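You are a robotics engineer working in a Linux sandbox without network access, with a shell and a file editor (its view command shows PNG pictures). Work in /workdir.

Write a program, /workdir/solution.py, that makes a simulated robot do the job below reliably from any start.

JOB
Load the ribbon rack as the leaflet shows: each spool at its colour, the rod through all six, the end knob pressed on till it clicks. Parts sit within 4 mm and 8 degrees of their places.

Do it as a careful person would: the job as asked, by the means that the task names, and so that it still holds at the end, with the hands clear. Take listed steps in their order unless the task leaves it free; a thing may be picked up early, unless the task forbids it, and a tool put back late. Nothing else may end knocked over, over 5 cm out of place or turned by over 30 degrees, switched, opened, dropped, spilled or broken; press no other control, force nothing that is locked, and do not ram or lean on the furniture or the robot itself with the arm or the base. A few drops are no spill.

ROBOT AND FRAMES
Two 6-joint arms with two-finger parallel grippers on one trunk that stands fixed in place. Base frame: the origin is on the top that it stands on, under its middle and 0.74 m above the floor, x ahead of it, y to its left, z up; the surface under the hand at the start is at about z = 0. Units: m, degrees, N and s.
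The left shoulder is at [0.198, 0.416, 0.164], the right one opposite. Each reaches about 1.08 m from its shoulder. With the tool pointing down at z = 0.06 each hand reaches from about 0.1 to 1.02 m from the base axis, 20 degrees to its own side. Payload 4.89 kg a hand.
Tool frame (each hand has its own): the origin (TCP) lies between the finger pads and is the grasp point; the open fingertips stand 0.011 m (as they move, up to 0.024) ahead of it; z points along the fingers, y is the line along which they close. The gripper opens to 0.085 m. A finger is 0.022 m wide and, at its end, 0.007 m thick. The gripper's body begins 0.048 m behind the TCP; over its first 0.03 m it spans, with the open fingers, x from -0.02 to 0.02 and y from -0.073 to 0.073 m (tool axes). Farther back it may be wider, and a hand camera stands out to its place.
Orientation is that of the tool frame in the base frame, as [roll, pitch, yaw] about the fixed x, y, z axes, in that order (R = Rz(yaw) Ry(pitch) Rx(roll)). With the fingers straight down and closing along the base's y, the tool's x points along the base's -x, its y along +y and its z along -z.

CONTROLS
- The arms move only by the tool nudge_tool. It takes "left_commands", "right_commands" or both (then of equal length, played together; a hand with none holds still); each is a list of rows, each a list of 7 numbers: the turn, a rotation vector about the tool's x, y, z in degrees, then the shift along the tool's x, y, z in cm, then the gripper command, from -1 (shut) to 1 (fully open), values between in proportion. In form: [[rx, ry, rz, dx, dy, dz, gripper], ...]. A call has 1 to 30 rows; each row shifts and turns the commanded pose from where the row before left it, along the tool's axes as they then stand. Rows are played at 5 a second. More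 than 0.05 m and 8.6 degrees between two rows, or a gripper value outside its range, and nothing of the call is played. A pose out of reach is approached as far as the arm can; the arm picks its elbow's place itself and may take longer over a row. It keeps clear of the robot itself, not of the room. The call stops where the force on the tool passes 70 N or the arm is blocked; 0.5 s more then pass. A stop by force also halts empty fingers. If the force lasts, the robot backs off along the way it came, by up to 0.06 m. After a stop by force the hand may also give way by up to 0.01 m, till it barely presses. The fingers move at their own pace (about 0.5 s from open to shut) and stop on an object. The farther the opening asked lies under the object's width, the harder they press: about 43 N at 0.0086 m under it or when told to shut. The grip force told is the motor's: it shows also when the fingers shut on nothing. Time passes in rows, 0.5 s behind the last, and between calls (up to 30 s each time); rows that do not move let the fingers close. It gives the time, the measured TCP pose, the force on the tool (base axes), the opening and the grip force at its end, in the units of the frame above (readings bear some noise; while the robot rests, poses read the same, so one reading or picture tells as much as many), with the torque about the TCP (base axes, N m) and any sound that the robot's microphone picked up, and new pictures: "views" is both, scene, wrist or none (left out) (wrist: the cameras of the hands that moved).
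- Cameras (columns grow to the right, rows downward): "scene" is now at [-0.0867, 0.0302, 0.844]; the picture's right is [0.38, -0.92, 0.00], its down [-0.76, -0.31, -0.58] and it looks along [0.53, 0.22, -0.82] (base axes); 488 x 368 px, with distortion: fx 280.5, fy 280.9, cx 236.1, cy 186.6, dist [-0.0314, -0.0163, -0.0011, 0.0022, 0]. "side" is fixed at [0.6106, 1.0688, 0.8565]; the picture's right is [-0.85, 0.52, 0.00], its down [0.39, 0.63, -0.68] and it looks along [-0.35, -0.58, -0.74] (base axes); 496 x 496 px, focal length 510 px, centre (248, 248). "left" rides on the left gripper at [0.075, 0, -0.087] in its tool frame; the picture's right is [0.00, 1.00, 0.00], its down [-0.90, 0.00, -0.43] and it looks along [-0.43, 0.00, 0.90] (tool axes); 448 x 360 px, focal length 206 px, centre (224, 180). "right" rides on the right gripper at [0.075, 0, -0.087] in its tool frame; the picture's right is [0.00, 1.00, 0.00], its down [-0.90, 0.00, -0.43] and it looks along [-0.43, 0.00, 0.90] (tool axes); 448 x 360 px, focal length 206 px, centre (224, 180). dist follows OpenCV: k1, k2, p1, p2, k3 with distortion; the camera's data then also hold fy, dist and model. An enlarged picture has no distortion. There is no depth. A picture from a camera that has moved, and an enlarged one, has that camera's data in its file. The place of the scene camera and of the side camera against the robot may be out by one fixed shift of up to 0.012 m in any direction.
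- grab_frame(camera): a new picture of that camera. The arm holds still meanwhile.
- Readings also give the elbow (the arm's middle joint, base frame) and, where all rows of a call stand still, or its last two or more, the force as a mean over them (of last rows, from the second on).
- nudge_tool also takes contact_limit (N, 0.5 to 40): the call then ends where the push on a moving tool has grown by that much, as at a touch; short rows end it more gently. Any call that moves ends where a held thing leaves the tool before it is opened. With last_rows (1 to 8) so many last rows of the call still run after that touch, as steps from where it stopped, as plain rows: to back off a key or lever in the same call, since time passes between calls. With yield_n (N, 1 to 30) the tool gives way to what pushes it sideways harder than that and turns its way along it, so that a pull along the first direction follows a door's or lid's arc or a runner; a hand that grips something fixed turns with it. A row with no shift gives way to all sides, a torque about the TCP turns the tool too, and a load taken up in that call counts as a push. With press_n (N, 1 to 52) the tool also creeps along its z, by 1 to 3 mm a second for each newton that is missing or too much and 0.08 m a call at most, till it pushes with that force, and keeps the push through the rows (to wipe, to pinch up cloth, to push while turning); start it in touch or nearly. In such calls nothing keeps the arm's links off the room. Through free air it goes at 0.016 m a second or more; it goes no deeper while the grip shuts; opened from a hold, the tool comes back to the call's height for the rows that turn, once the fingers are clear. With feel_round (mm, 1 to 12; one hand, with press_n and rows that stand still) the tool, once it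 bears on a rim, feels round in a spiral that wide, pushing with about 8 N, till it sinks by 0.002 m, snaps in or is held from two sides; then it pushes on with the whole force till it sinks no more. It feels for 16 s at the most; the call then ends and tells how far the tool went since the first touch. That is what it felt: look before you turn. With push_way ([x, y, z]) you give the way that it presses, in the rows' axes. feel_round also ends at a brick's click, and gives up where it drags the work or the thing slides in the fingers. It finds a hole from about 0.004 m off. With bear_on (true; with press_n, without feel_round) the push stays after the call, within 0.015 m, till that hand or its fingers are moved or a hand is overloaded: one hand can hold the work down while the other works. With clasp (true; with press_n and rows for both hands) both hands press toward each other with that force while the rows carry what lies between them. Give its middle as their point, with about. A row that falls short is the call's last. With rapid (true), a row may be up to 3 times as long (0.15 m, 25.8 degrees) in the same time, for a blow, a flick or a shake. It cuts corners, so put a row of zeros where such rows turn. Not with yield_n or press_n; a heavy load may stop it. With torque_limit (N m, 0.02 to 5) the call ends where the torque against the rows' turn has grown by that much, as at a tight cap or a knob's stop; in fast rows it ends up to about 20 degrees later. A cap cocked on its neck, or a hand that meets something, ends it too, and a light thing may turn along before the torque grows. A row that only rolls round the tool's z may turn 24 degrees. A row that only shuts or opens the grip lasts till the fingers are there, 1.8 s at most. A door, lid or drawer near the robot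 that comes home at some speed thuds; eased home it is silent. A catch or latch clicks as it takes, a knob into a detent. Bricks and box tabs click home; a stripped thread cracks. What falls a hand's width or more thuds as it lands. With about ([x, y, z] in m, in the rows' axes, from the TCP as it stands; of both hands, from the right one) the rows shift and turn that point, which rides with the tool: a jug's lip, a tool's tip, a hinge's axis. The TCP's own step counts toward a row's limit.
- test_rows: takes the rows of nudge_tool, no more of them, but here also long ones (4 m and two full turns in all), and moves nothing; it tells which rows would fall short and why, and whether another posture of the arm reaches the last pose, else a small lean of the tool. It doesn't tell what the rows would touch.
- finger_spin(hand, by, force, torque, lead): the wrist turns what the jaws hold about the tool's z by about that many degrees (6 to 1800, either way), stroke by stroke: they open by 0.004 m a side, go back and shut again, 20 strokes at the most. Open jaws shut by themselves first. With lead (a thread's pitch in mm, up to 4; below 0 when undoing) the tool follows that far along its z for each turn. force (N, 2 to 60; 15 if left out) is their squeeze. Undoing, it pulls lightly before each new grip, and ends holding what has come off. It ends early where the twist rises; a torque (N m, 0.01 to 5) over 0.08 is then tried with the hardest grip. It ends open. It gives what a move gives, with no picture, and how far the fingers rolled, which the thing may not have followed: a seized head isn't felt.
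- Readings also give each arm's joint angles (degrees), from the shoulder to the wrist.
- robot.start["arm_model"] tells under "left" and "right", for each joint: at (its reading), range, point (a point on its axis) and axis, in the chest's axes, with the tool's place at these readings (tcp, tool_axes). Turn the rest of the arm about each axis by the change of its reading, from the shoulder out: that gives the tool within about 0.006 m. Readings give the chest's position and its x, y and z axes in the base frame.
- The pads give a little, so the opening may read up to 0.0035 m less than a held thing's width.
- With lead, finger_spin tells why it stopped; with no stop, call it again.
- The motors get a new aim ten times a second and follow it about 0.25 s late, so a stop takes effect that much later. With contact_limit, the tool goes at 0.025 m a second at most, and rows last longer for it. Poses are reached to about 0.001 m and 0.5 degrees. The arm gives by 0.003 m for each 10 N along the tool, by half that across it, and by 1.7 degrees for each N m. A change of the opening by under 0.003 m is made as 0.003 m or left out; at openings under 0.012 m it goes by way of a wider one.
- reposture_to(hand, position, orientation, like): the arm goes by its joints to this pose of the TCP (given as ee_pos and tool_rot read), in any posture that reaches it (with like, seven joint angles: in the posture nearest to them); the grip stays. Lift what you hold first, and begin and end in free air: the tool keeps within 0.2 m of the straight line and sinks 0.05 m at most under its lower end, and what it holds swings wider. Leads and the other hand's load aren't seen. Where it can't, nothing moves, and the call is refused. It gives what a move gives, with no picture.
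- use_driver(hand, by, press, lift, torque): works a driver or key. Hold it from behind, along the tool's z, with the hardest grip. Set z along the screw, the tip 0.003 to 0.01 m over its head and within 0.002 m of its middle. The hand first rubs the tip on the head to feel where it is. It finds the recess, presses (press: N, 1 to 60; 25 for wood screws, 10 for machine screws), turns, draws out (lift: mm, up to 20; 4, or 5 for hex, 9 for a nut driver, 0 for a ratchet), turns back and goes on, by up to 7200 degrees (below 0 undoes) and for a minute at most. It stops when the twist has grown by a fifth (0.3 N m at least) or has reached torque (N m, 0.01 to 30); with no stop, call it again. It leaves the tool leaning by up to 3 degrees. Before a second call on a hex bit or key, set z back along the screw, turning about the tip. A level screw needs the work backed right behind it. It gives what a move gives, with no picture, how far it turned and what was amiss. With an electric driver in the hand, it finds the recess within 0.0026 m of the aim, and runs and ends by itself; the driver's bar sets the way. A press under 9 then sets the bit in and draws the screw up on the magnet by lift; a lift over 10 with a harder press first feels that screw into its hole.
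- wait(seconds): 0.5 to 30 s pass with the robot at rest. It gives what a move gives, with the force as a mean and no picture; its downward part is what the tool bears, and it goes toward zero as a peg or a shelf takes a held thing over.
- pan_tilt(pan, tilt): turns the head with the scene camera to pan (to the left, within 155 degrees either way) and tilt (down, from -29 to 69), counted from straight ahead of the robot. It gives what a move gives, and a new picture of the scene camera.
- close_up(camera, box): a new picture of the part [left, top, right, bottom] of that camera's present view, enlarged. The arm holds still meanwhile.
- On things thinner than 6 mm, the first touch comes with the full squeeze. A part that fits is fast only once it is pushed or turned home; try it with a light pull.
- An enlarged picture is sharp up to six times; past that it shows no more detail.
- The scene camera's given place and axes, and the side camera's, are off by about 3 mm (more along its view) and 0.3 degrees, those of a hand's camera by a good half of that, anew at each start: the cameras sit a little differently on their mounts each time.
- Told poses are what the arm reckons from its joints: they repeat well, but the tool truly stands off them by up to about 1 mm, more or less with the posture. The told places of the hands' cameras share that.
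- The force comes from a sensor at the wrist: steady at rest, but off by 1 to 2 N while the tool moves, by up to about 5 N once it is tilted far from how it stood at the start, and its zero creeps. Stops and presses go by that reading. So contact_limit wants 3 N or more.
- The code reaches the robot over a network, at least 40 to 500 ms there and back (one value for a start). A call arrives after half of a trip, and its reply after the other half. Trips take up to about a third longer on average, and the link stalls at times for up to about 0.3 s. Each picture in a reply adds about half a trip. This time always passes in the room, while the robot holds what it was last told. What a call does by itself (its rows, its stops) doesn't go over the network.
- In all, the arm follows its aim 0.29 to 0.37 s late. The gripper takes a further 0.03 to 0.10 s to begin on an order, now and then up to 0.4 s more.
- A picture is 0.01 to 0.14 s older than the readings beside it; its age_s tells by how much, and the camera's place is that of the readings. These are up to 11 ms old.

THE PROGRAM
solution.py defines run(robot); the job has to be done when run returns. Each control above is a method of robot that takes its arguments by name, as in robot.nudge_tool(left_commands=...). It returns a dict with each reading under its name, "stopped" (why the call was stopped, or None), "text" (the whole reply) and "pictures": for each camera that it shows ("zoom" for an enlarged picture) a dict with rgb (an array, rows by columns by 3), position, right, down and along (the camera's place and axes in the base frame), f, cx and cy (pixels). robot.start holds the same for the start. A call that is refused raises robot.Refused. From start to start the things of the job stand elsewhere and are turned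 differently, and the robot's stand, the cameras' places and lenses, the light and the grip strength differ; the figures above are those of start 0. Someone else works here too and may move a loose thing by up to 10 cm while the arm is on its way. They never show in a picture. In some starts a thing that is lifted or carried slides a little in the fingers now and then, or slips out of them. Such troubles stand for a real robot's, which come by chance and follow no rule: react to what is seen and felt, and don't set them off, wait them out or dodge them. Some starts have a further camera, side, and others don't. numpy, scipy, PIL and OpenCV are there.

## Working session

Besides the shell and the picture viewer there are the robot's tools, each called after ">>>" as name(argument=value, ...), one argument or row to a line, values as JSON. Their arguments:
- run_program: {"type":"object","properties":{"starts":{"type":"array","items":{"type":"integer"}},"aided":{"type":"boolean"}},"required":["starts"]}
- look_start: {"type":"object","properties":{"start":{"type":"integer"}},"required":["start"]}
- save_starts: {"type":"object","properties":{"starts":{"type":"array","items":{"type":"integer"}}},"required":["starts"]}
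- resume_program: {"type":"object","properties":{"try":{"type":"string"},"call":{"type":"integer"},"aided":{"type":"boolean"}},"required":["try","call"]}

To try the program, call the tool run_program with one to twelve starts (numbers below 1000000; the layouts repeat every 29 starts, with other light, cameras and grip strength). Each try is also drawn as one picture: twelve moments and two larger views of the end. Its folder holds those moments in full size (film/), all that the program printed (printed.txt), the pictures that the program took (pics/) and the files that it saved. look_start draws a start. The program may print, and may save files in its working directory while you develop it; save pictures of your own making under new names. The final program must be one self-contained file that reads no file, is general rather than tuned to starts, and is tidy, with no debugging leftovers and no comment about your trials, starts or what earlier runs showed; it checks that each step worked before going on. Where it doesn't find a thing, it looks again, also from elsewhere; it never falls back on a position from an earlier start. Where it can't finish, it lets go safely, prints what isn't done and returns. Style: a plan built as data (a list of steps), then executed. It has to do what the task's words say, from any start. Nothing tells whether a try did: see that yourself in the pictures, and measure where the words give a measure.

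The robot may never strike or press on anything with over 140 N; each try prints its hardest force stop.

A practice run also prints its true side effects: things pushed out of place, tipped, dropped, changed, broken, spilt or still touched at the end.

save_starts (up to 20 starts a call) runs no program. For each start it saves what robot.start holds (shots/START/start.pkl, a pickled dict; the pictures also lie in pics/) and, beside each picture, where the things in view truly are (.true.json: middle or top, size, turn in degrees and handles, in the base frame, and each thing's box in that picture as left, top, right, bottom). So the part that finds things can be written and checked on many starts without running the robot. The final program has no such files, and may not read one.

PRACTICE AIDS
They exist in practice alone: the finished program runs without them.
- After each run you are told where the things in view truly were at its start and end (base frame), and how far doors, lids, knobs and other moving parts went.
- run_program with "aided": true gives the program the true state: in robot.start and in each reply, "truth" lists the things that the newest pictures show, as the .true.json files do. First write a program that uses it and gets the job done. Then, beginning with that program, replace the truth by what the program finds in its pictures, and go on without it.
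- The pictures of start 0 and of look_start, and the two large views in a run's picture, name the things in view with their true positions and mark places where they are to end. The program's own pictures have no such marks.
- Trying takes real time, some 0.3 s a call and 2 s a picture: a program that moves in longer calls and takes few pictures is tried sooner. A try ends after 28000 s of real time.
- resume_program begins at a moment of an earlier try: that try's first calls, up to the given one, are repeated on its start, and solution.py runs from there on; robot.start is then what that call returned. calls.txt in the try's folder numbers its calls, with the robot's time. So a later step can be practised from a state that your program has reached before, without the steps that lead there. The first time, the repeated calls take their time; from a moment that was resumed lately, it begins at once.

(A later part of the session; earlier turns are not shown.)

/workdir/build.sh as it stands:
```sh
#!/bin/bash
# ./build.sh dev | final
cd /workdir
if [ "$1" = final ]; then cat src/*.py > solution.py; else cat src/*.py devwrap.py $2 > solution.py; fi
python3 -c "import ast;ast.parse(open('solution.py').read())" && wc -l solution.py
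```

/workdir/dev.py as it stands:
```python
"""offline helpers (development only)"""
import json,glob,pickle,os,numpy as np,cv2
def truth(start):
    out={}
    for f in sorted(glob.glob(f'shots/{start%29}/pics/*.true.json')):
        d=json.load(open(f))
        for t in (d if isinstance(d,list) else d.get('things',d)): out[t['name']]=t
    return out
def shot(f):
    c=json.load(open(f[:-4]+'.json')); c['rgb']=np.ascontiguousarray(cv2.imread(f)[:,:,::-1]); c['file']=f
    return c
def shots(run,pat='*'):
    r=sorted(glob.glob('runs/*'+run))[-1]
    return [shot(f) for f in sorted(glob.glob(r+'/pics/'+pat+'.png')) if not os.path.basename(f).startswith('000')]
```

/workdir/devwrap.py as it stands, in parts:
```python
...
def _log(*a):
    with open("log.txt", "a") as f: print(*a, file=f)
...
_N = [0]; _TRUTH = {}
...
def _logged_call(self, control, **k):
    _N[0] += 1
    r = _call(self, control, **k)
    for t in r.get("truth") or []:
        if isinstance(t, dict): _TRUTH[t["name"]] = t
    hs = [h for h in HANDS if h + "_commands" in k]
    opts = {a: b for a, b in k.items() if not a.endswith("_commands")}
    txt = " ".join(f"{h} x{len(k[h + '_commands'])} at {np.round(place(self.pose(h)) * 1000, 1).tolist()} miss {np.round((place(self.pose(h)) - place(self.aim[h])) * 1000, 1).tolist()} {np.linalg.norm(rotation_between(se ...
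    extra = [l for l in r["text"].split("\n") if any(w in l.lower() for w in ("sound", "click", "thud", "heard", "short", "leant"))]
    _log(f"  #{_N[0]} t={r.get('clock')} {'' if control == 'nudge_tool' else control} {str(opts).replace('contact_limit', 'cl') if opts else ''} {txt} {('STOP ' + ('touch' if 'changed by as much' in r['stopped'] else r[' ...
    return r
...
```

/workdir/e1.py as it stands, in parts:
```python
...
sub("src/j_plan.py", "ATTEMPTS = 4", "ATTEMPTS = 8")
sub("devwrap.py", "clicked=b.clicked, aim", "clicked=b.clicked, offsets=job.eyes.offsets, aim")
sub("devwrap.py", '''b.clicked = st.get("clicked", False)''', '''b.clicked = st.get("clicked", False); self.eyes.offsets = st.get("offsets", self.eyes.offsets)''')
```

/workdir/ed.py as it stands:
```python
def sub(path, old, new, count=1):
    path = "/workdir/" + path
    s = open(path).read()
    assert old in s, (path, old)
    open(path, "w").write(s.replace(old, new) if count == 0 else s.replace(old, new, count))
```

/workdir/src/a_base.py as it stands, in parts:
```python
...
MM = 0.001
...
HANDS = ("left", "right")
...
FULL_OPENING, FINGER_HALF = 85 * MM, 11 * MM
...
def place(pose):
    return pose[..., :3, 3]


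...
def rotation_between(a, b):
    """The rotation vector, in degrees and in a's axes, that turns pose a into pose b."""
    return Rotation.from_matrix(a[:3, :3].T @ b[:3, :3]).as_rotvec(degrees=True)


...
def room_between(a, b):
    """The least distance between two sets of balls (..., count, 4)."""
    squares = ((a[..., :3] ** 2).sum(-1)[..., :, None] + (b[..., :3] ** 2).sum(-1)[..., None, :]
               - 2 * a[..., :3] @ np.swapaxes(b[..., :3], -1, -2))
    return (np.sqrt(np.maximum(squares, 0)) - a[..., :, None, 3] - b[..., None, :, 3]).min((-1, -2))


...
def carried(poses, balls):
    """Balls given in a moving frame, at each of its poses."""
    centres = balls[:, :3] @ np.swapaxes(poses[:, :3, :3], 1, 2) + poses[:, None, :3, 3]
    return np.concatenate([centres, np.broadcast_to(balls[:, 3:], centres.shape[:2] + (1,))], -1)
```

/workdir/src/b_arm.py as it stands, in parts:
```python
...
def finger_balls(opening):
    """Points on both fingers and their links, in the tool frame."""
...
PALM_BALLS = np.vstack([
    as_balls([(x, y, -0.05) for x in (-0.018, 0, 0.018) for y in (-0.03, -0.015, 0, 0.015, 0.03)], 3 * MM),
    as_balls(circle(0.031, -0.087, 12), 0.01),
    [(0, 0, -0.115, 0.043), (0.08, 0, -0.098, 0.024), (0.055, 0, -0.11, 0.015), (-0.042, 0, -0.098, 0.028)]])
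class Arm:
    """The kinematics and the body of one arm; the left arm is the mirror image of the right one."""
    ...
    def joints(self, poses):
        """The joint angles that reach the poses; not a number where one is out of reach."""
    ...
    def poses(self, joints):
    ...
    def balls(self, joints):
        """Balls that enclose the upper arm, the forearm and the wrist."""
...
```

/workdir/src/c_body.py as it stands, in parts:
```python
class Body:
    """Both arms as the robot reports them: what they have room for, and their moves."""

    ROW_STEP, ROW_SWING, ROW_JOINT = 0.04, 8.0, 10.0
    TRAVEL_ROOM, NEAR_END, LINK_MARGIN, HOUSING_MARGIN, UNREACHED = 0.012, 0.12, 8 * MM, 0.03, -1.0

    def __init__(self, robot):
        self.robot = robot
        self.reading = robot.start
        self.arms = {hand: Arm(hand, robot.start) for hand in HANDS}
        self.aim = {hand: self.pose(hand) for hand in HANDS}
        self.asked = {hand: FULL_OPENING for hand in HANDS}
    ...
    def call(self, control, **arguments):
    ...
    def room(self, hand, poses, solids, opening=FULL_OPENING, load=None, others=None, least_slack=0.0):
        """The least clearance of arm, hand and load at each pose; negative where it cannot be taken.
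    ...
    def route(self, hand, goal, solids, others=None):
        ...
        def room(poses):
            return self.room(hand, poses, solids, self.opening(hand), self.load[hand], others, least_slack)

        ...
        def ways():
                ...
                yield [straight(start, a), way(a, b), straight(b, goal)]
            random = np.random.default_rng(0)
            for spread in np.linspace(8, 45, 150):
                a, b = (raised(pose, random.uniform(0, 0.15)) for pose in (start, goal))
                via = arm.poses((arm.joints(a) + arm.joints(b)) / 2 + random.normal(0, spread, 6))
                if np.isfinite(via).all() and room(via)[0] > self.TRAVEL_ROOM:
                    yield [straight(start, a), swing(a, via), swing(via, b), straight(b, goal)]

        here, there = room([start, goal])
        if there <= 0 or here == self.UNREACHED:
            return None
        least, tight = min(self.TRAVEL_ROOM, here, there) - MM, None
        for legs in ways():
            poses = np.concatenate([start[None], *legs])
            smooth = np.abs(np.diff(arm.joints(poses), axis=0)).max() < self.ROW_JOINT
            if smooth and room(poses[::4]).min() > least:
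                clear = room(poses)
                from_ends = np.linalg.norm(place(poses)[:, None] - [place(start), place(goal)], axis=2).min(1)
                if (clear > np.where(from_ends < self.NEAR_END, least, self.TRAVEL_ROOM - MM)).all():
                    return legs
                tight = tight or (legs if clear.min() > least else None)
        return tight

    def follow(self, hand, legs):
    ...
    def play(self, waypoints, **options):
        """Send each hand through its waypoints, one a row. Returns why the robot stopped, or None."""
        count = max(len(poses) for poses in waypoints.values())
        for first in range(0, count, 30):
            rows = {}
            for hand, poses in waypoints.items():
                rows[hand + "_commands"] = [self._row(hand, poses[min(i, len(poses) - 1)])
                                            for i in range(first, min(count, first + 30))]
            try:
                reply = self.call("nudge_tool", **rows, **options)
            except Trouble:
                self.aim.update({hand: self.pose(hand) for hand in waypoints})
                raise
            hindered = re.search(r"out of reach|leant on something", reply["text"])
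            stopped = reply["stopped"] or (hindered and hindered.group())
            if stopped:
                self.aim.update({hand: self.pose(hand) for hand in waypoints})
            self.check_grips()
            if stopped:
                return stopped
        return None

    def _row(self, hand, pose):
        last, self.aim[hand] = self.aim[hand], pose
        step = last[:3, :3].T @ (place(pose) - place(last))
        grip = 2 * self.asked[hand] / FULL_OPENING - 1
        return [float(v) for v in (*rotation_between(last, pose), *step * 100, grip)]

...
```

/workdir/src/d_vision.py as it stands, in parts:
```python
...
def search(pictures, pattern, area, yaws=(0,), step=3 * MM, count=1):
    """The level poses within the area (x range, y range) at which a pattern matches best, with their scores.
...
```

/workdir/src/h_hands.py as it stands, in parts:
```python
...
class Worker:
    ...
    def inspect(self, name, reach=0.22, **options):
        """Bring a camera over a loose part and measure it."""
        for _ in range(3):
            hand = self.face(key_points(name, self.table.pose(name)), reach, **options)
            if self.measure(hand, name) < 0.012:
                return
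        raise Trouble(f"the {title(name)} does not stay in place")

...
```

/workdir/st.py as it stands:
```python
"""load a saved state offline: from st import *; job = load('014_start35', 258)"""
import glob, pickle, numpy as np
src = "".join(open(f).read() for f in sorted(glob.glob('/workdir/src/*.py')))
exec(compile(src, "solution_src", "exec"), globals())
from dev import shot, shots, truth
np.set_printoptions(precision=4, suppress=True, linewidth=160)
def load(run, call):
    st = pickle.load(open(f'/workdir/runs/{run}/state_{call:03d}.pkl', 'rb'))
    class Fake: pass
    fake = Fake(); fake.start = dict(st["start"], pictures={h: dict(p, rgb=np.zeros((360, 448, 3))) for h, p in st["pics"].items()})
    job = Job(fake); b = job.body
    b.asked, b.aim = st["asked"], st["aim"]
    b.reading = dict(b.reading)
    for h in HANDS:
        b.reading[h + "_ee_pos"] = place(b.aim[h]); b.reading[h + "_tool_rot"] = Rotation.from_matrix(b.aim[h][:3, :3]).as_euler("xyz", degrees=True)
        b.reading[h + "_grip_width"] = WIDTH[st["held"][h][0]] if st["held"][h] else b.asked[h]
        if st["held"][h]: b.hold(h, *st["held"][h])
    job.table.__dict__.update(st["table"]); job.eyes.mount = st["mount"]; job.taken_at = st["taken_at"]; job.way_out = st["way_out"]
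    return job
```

```bash
cd /workdir && cat > /tmp/oth.py <<'E'
from st import *
import re, collections
out, start = pickle.load(open('/workdir/runs/049_start25/other.pkl','rb'))
arms = {h: Arm(h, start) for h in HANDS}
def parts(h, poses):
    a = arms[h]; u,f,w = a.balls(a.joints(poses))
    return dict(sh=u[:, :3], up=u[:, 3:], el=f[:, :3], fo=f[:, 3:], w1=w[:, :4], w2=w[:,4:7], w3=w[:,7:], palm=carried(poses, PALM_BALLS), fin=carried(poses, finger_balls(0.085)))
res = collections.defaultdict(list); print(len(out), collections.Counter(re.sub(r"\d+","",t.split("(")[-1].split(";")[0]) for _,t,_ in out))
for qs, text, left in out:
    m = re.search(r"\(row (\d+): the arm would meet the other", text)
    if not m: continue
    i = int(m.group(1)) - 1
    R = parts("right", arms["right"].poses(qs[i:i+1])); L = parts("left", left[None]); L["col"] = arms["left"].column[None]
    d = {(a,b): room_between(R[a], L[b])[0] for a in R for b in L}
    k = min(d, key=d.get); res[k].append(round(d[k]*1000))
for k,v in sorted(res.items()): print(k, len(v), sorted(v))
E
PYTHONPATH=.:/tmp:$PYTHONPATH python3 /tmp/oth.py
```

```text
240 Counter({'row : the arm would meet the other arm': 207, 'every row is in reach': 33})
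('fin', 'fo') 8 [3, 6, 9, 9, 12, 15, 17, 17]
('fin', 'palm') 3 [-25, -15, -12]
('fin', 'w1') 3 [-6, 3, 7]
('fin', 'w2') 10 [-16, -15, -14, -12, -10, -10, -10, -9, -9, -7]
('fin', 'w3') 21 [-20, -18, -15, -14, -14, -14, -12, -11, -11, -11, -9, -8, -7, -7, -7, -5, -4, -3, -2, 4, 14]
('fo', 'w2') 3 [-13, -9, -8]
('fo', 'w3') 11 [-8, -5, -5, -2, 1, 1, 1, 2, 5, 7, 10]
('palm', 'fin') 1 [-19]
('palm', 'fo') 6 [1, 3, 5, 9, 10, 14]
('palm', 'palm') 3 [-14, -12, 11]
('palm', 'w1') 3 [-1, 5, 15]
('palm', 'w2') 6 [-18, -17, -13, -13, -11, -5]
('palm', 'w3') 26 [-24, -23, -23, -23, -22, -17, -16, -16, -16, -15, -14, -14, -14, -13, -13, -12, -12, -12, -11, -11, -10, -10, -6, -5, -2, 1]
('w1', 'fin') 1 [-14]
('w1', 'fo') 1 [7]
('w1', 'palm') 2 [-15, -14]
('w1', 'w2') 1 [-17]
('w1', 'w3') 12 [-18, -17, -17, -17, -17, -16, -16, -16, -15, -13, -13, -7]
('w2', 'fin') 7 [-22, -15, -15, -13, -10, -9, -8]
('w2', 'fo') 9 [1, 5, 5, 6, 7, 10, 12, 13, 15]
('w2', 'palm') 3 [-23, -14, -11]
('w2', 'w1') 2 [-5, 2]
('w2', 'w2') 6 [-18, -17, -17, -16, -10, -6]
('w2', 'w3') 39 [-19, -18, -18, -18, -17, -17, -17, -16, -14, -14, -14, -14, -13, -12, -11, -11, -11, -11, -10, -10, -9, -9, -8, -7, -7, -7, -7, -5, -5, -4, -2, 1, 2, 4, 4, 4, 5, 5, 8]
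('w3', 'fin') 5 [-22, -16, -15, -13, -12]
('w3', 'palm') 2 [-24, -13]
('w3', 'w2') 2 [-16, -12]
('w3', 'w3') 11 [-22, -18, -17, -15, -13, -13, -11, -10, -10, -8, -6]
```

```bash
cd /workdir && cat > /tmp/c25.py <<'E'
from st import *
job = load('047_start25', 414); b = job.body; arms = b.arms
def parts(h, poses):
    a = arms[h]; u,f,w = a.balls(a.joints(poses))
    return dict(sh=u[:, :3], up=u[:, 3:], el=f[:, :3], fo=f[:, 3:], w1=w[:, :4], w2=w[:,4:7], w3=w[:,7:], palm=carried(poses, PALM_BALLS), fin=carried(poses, finger_balls(0.046)), col=a.column[None])
def gaps():
    R = parts("right", b.aim["right"][None]); L = parts("left", b.aim["left"][None])
    d = {(a,c): round(1000*room_between(R[a], L[c])[0]) for a in R for c in L}
    print(sorted(d.items(), key=lambda kv: kv[1])[:5], arms["right"].joints(b.aim["right"]), arms["left"].joints(b.aim["left"]))
gaps()
b.aim["right"] = load('047_start25', 406).body.aim["right"]; gaps()
for pan in range(-105, 31, 15):
  for lift, elbow in ((0, 88), (-25, 105), (-15, 70)):
    b.aim["right"] = arms["right"].poses(np.array([pan, lift, elbow, lift+elbow, 90, 0.])); gaps()
E
PYTHONPATH=.:/tmp:$PYTHONPATH python3 /tmp/c25.py
```

```text
[(('up', 'w2'), 25), (('up', 'w1'), 29), (('up', 'palm'), 37), (('up', 'w3'), 38), (('el', 'w2'), 40)] [-75.0676 -36.8612 113.0742  76.2945  90.058  -54.5676] [ 57.6296  24.7017  89.2164 113.9857  89.9572  57.6297]
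[(('up', 'palm'), 57), (('sh', 'palm'), 59), (('sh', 'fin'), 66), (('up', 'fin'), 87), (('sh', 'w3'), 103)] [-37.9901 -35.2317 112.9191  77.6627  89.9686 -38.1101] [ 57.6296  24.7017  89.2164 113.9857  89.9572  57.6297]
[(('up', 'fin'), 161), (('sh', 'fin'), 162), (('up', 'w2'), 178), (('up', 'w3'), 179), (('up', 'palm'), 182)] [-105.    0.   88.   88.   90.   -0.] [ 57.6296  24.7017  89.2164 113.9857  89.9572  57.6297]
[(('up', 'w3'), 52), (('up', 'w2'), 56), (('el', 'w3'), 68), (('el', 'w2'), 79), (('up', 'fin'), 104)] [-105.  -25.  105.   80.   90.    0.] [ 57.6296  24.7017  89.2164 113.9857  89.9572  57.6297]
[(('up', 'w3'), 107), (('up', 'w2'), 111), (('up', 'fin'), 131), (('el', 'w3'), 133), (('el', 'w2'), 143)] [-105.  -15.   70.   55.   90.   -0.] [ 57.6296  24.7017  89.2164 113.9857  89.9572  57.6297]
[(('sh', 'fin'), 123), (('up', 'fin'), 126), (('up', 'w2'), 143), (('sh', 'palm'), 144), (('up', 'w3'), 144)] [-90.   0.  88.  88.  90.  -0.] [ 57.6296  24.7017  89.2164 113.9857  89.9572  57.6297]
[(('up', 'w3'), 35), (('up', 'w2'), 40), (('el', 'w3'), 62), (('el', 'w2'), 74), (('up', 'fin'), 80)] [-90. -25. 105.  80.  90.   0.] [ 57.6296  24.7017  89.2164 113.9857  89.9572  57.6297]
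[(('up', 'w3'), 81), (('up', 'w2'), 83), (('up', 'fin'), 101), (('el', 'w3'), 113), (('up', 'palm'), 115)] [-90. -15.  70.  55.  90.  -0.] [ 57.6296  24.7017  89.2164 113.9857  89.9572  57.6297]
[(('sh', 'fin'), 87), (('up', 'fin'), 97), (('sh', 'palm'), 108), (('up', 'w2'), 112), (('up', 'w3'), 113)] [-75.   0.  88.  88.  90.  -0.] [ 57.6296  24.7017  89.2164 113.9857  89.9572  57.6297]
[(('up', 'w2'), 46), (('up', 'w3'), 47), (('up', 'palm'), 65), (('up', 'fin'), 69), (('up', 'w1'), 74)] [-75. -25. 105.  80.  90.   0.] [ 57.6296  24.7017  89.2164 113.9857  89.9572  57.6297]
[(('up', 'w3'), 67), (('up', 'w2'), 68), (('up', 'fin'), 79), (('sh', 'fin'), 87), (('up', 'palm'), 89)] [-75. -15.  70.  55.  90.  -0.] [ 57.6296  24.7017  89.2164 113.9857  89.9572  57.6297]
[(('sh', 'fin'), 63), (('up', 'fin'), 79), (('sh', 'palm'), 82), (('up', 'palm'), 84), (('up', 'w2'), 90)] [-60.   0.  88.  88.  90.  -0.] [ 57.6296  24.7017  89.2164 113.9857  89.9572  57.6297]
[(('up', 'palm'), 52), (('sh', 'fin'), 63), (('up', 'w2'), 70), (('up', 'w3'), 71), (('up', 'fin'), 72)] [-60. -25. 105.  80.  90.   0.] [ 57.6296  24.7017  89.2164 113.9857  89.9572  57.6297]
[(('sh', 'fin'), 63), (('up', 'palm'), 64), (('up', 'w3'), 72), (('up', 'w2'), 73), (('up', 'fin'), 73)] [-60. -15.  70.  55.  90.   0.] [ 57.6296  24.7017  89.2164 113.9857  89.9572  57.6297]
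[(('sh', 'fin'), 59), (('up', 'palm'), 62), (('sh', 'palm'), 64), (('up', 'fin'), 78), (('up', 'w2'), 82)] [-45.   0.  88.  88.  90.  -0.] [ 57.6296  24.7017  89.2164 113.9857  89.9572  57.6297]
[(('up', 'palm'), 49), (('sh', 'fin'), 59), (('sh', 'palm'), 64), (('up', 'fin'), 82), (('up', 'w3'), 89)] [-45. -25. 105.  80.  90.   0.] [ 57.6296  24.7017  89.2164 113.9857  89.9572  57.6297]
[(('up', 'palm'), 53), (('sh', 'fin'), 59), (('sh', 'palm'), 64), (('up', 'fin'), 82), (('up', 'w3'), 85)] [-45. -15.  70.  55.  90.   0.] [ 57.6296  24.7017  89.2164 113.9857  89.9572  57.6297]
[(('up', 'palm'), 56), (('sh', 'palm'), 57), (('sh', 'fin'), 78), (('up', 'w2'), 89), (('up', 'w3'), 90)] [-30.   0.  88.  88.  90.   0.] [ 57.6296  24.7017  89.2164 113.9857  89.9572  57.6297]
[(('sh', 'palm'), 57), (('up', 'palm'), 62), (('sh', 'fin'), 78), (('up', 'fin'), 97), (('sh', 'w3'), 109)] [-30. -25. 105.  80.  90.   0.] [ 57.6296  24.7017  89.2164 113.9857  89.9572  57.6297]
[(('sh', 'palm'), 57), (('up', 'palm'), 60), (('sh', 'fin'), 78), (('up', 'fin'), 97), (('up', 'w3'), 104)] [-30. -15.  70.  55.  90.   0.] [ 57.6296  24.7017  89.2164 113.9857  89.9572  57.6297]
[(('up', 'palm'), 68), (('sh', 'palm'), 70), (('sh', 'fin'), 111), (('up', 'w2'), 111), (('up', 'w3'), 111)] [-15.   0.  88.  88.  90.  -0.] [ 57.6296  24.7017  89.2164 113.9857  89.9572  57.6297]
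[(('sh', 'palm'), 70), (('up', 'palm'), 84), (('palm', 'w3'), 106), (('sh', 'fin'), 111), (('palm', 'w2'), 111)] [-15. -25. 105.  80.  90.   0.] [ 57.6296  24.7017  89.2164 113.9857  89.9572  57.6297]
[(('sh', 'palm'), 70), (('up', 'palm'), 78), (('sh', 'fin'), 111), (('up', 'fin'), 124), (('sh', 'w3'), 131)] [-15. -15.  70.  55.  90.   0.] [ 57.6296  24.7017  89.2164 113.9857  89.9572  57.6297]
[(('up', 'palm'), 94), (('sh', 'palm'), 97), (('up', 'w2'), 138), (('up', 'w3'), 142), (('up', 'w1'), 144)] [ 0.  0. 88. 88. 90.  0.] [ 57.6296  24.7017  89.2164 113.9857  89.9572  57.6297]
[(('fin', 'w2'), 31), (('fin', 'w3'), 31), (('palm', 'w3'), 44), (('palm', 'w2'), 47), (('w3', 'w3'), 75)] [  0. -25. 105.  80.  90.   0.] [ 57.6296  24.7017  89.2164 113.9857  89.9572  57.6297]
[(('sh', 'palm'), 97), (('up', 'palm'), 107), (('fin', 'w3'), 117), (('fin', 'w2'), 128), (('sh', 'fin'), 150)] [  0. -15.  70.  55.  90.   0.] [ 57.6296  24.7017  89.2164 113.9857  89.9572  57.6297]
[(('palm', 'w3'), 76), (('palm', 'w2'), 81), (('fin', 'fo'), 101), (('fin', 'w1'), 102), (('palm', 'fo'), 110)] [15.  0. 88. 88. 90.  0.] [ 57.6296  24.7017  89.2164 113.9857  89.9572  57.6297]
[(('fin', 'w2'), -33), (('fin', 'w3'), -29), (('palm', 'w3'), -28), (('palm', 'w2'), -15), (('w3', 'w3'), 26)] [ 15. -25. 105.  80.  90.   0.] [ 57.6296  24.7017  89.2164 113.9857  89.9572  57.6297]
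[(('fin', 'w3'), 85), (('fin', 'w2'), 99), (('sh', 'palm'), 133), (('fin', 'w1'), 134), (('up', 'palm'), 141)] [ 15. -15.  70.  55.  90.   0.] [ 57.6296  24.7017  89.2164 113.9857  89.9572  57.6297]
[(('fin', 'fo'), -13), (('fin', 'w1'), -12), (('palm', 'fo'), -5), (('palm', 'w1'), -4), (('w3', 'fo'), 41)] [30. -0. 88. 88. 90. -0.] [ 57.6296  24.7017  89.2164 113.9857  89.9572  57.6297]
[(('fin', 'w1'), -42), (('fin', 'w2'), -38), (('fin', 'w3'), -37), (('palm', 'w3'), -23), (('palm', 'w2'), -15)] [ 30. -25. 105.  80.  90.   0.] [ 57.6296  24.7017  89.2164 113.9857  89.9572  57.6297]
[(('fin', 'w3'), 84), (('fin', 'w2'), 98), (('fin', 'w1'), 99), (('fin', 'fo'), 138), (('palm', 'w3'), 153)] [ 30. -15.  70.  55.  90.  -0.] [ 57.6296  24.7017  89.2164 113.9857  89.9572  57.6297]
```

```bash
cd /workdir && python3 - <<'E'
from ed import sub
import inspect
print(inspect.getsource(sub))
E
grep -n "_row\b\|_row(" src/*.py
```

```text
def sub(path, old, new, count=1):
    path = "/workdir/" + path
    s = open(path).read()
    assert old in s, (path, old)
    open(path, "w").write(s.replace(old, new) if count == 0 else s.replace(old, new, count))

src/c_body.py:189:                rows[hand + "_commands"] = [self._row(hand, poses[min(i, len(poses) - 1)])
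src/c_body.py:205:    def _row(self, hand, pose):
```

```bash
cd /workdir && python3 - <<'E'
from ed import sub
sub("src/c_body.py", '''        here, there = room([start, goal])
        if there <= 0 or here == self.UNREACHED:
            return None
        least, tight = min(self.TRAVEL_ROOM, here, there) - MM, None
        for legs in ways():
            poses = np.concatenate([start[None], *legs])
            smooth = np.abs(np.diff(arm.joints(poses), axis=0)).max() < self.ROW_JOINT
            if smooth and room(poses[::4]).min() > least:
                clear = room(poses)
                from_ends = np.linalg.norm(place(poses)[:, None] - [place(start), place(goal)], axis=2).min(1)
                if (clear > np.where(from_ends < self.NEAR_END, least, self.TRAVEL_ROOM - MM)).all():
                    return legs
                tight = tight or (legs if clear.min() > least else None)
        return tight
''', '''        def free_ways(least):
            tight = []
            for legs in ways():
                poses = np.concatenate([start[None], *legs])
                smooth = np.abs(np.diff(arm.joints(poses), axis=0)).max() < self.ROW_JOINT
                if smooth and room(poses[::4]).min() > least:
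                    clear = room(poses)
                    from_ends = np.linalg.norm(place(poses)[:, None] - [place(start), place(goal)], axis=2).min(1)
                    if (clear > np.where(from_ends < self.NEAR_END, least, self.TRAVEL_ROOM - MM)).all():
                        yield legs
                    elif clear.min() > least:
                        tight.append(legs)
            yield from tight

        here, there = room([start, goal])
        if there <= 0 or here == self.UNREACHED:
            return None
        candidates = itertools.islice(free_ways(min(self.TRAVEL_ROOM, here, there) - MM), 20)
        return next((legs for legs in candidates if self.is_allowed(hand, np.concatenate(legs))), None)

    def is_allowed(self, hand, poses):
        """Whether the robot itself sees these poses as clear of its body and its other arm."""
        chosen = np.unique(np.linspace(0, len(poses) - 1, self.MOST_ROWS).round().astype(int))
        return "would meet" not in self.call("test_rows", **self.commands({hand: poses[chosen]}))["text"]
''')
sub("src/c_body.py", '''        for first in range(0, count, 30):
            rows = {}
            for hand, poses in waypoints.items():
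                rows[hand + "_commands"] = [self._row(hand, poses[min(i, len(poses) - 1)])
                                            for i in range(first, min(count, first + 30))]
            try:
                reply = self.call("nudge_tool", **rows, **options)
''', '''        for first in range(0, count, self.MOST_ROWS):
            part = {hand: [poses[min(i, len(poses) - 1)] for i in range(first, min(count, first + self.MOST_ROWS))]
                    for hand, poses in waypoints.items()}
            rows = self.commands(part)
            self.aim.update({hand: poses[-1] for hand, poses in part.items()})
            try:
                reply = self.call("nudge_tool", **rows, **options)
''')
sub("src/c_body.py", '''    def _row(self, hand, pose):
        last, self.aim[hand] = self.aim[hand], pose
        step = last[:3, :3].T @ (place(pose) - place(last))
        grip = 2 * self.asked[hand] / FULL_OPENING - 1
        return [float(v) for v in (*rotation_between(last, pose), *step * 100, grip)]
''', '''    def commands(self, waypoints):
        """The rows that lead each hand from its aim through its waypoints."""
        def row(hand, last, pose):
            step = last[:3, :3].T @ (place(pose) - place(last))
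            grip = 2 * self.asked[hand] / FULL_OPENING - 1
            return [float(v) for v in (*rotation_between(last, pose), *step * 100, grip)]

        return {hand + "_commands": [row(hand, last, pose) for last, pose in zip([self.aim[hand], *poses], poses)]
                for hand, poses in waypoints.items()}
''')
sub("src/c_body.py", "    ROW_STEP, ROW_SWING, ROW_JOINT = 0.04, 8.0, 10.0", "    ROW_STEP, ROW_SWING, ROW_JOINT, MOST_ROWS = 0.04, 8.0, 10.0, 30")
sub("devwrap.py", '''    hs = [h for h in HANDS if h + "_commands" in k]
''', '''    if control == "test_rows":
        if "every row is in reach" not in r["text"]: _log(f"  #{_N[0]} BARRED", r["text"][:300])
        return r
    hs = [h for h in HANDS if h + "_commands" in k]
''')
E
awk 'length>120' src/*.py; grep -n "_row\b" x_*.py /tmp/t3.py | head; ./resume.sh 047_start25 406
```

```text
2199 solution.py
```

>>> resume_program(
  try="047_start25",
  call=406,
)

```text
start 25: the program ran to its end; ended at 860 s after 78 calls; force stops 0; side effects: none; picture: runs/050_start25/film.png
truly, at the start (base frame, m): ribbon rack middle [0.362, -0.173, 0.04], turned -170.0 degrees; red ribbon spool middle [0.221, -0.577, 0.022], turned -118.0 degrees; orange ribbon spool middle [0.349, -0.051, 0.022], turned 16.0 degrees; yellow ribbon spool middle [0.202, -0.482, 0.022], turned -44.0 degrees; green ribbon spool middle [0.311, 0.073, 0.022], turned 119.0 degrees; blue ribbon spool middle [0.419, 0.137, 0.02], turned -47.0 degrees; purple ribbon spool middle [0.196, 0.035, 0.019], turned 163.0 degrees; spool rod middle [0.447, -0.467, 0.03], turned 179.0 degrees; rod end knob middle [0.445, 0.016, 0.02], turned -110.0 degrees; polishing cloth middle [0.285, -0.785, 0.019], its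 own corners [[0.326, -0.887, 0.002], [0.292, -0.767, 0.001], [0.291, -0.686, 0.001], [0.172, -0.856, 0.001]], 35% lying open; storage label middle [0.267, 0.225, 0.075], turned -90.0 degrees; label feeder middle [0.293, 0.225, 0.038], turned -90.0 degrees; washing soda box middle [0.317, 0.365, 0.018], turned 3.0 degrees; polishing kit leaflet middle [0.496, -1.12, 0.133], turned -90.0 degrees; carton leaflet middle [0.516, 0.54, 0.133], turned -90.0 degrees; detailing brush middle [0.334, -1.105, 0.009], turned 175.0 degrees
truly, at the end (base frame, m): ribbon rack middle [0.332, -0.269, 0.04], turned -81.0 degrees; red ribbon spool middle [0.325, -0.188, 0.051], turned 9.0 degrees; orange ribbon spool middle [0.33, -0.22, 0.051], turned 9.0 degrees; yellow ribbon spool middle [0.335, -0.251, 0.051], turned 9.0 degrees; green ribbon spool middle [0.34, -0.283, 0.051], turned 10.0 degrees; blue ribbon spool middle [0.346, -0.314, 0.051], turned 10.0 degrees; purple ribbon spool middle [0.351, -0.346, 0.051], turned 10.0 degrees; spool rod middle [0.339, -0.272, 0.053], turned -171.0 degrees; rod end knob middle [0.319, -0.151, 0.053], turned 10.0 degrees; storage label middle [0.267, 0.225, 0.075], turned -90.0 degrees; label feeder middle [0.293, 0.225, 0.038], turned -90.0 degrees; grey work board middle [0.464, -0.265, 0.005], turned -91.0 degrees; ribbon rack leaflet middle [0.623, -0.267, 0.142], turned -91.0 degrees; washing soda box middle [0.317, 0.365, 0.018], turned 3.0 degrees
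The rack is loaded and the knob has clicked.
```

```bash
cd /workdir && grep -E "BARRED|TROUBLE|out of reach|leant" runs/050_start25/log.txt | cut -c1-300; ./build.sh dev
```

```text
  #418 BARRED right hand would fall short: row 10, 11, 12, 13, 15, 16, 17, 18, 19, 20, 21, 22, 23, 24, 25, 26 (row 10: the arm would meet the other arm; short by 0.007 m and 1.0 degrees; another posture of the arm reaches the last pose)
2199 solution.py
```

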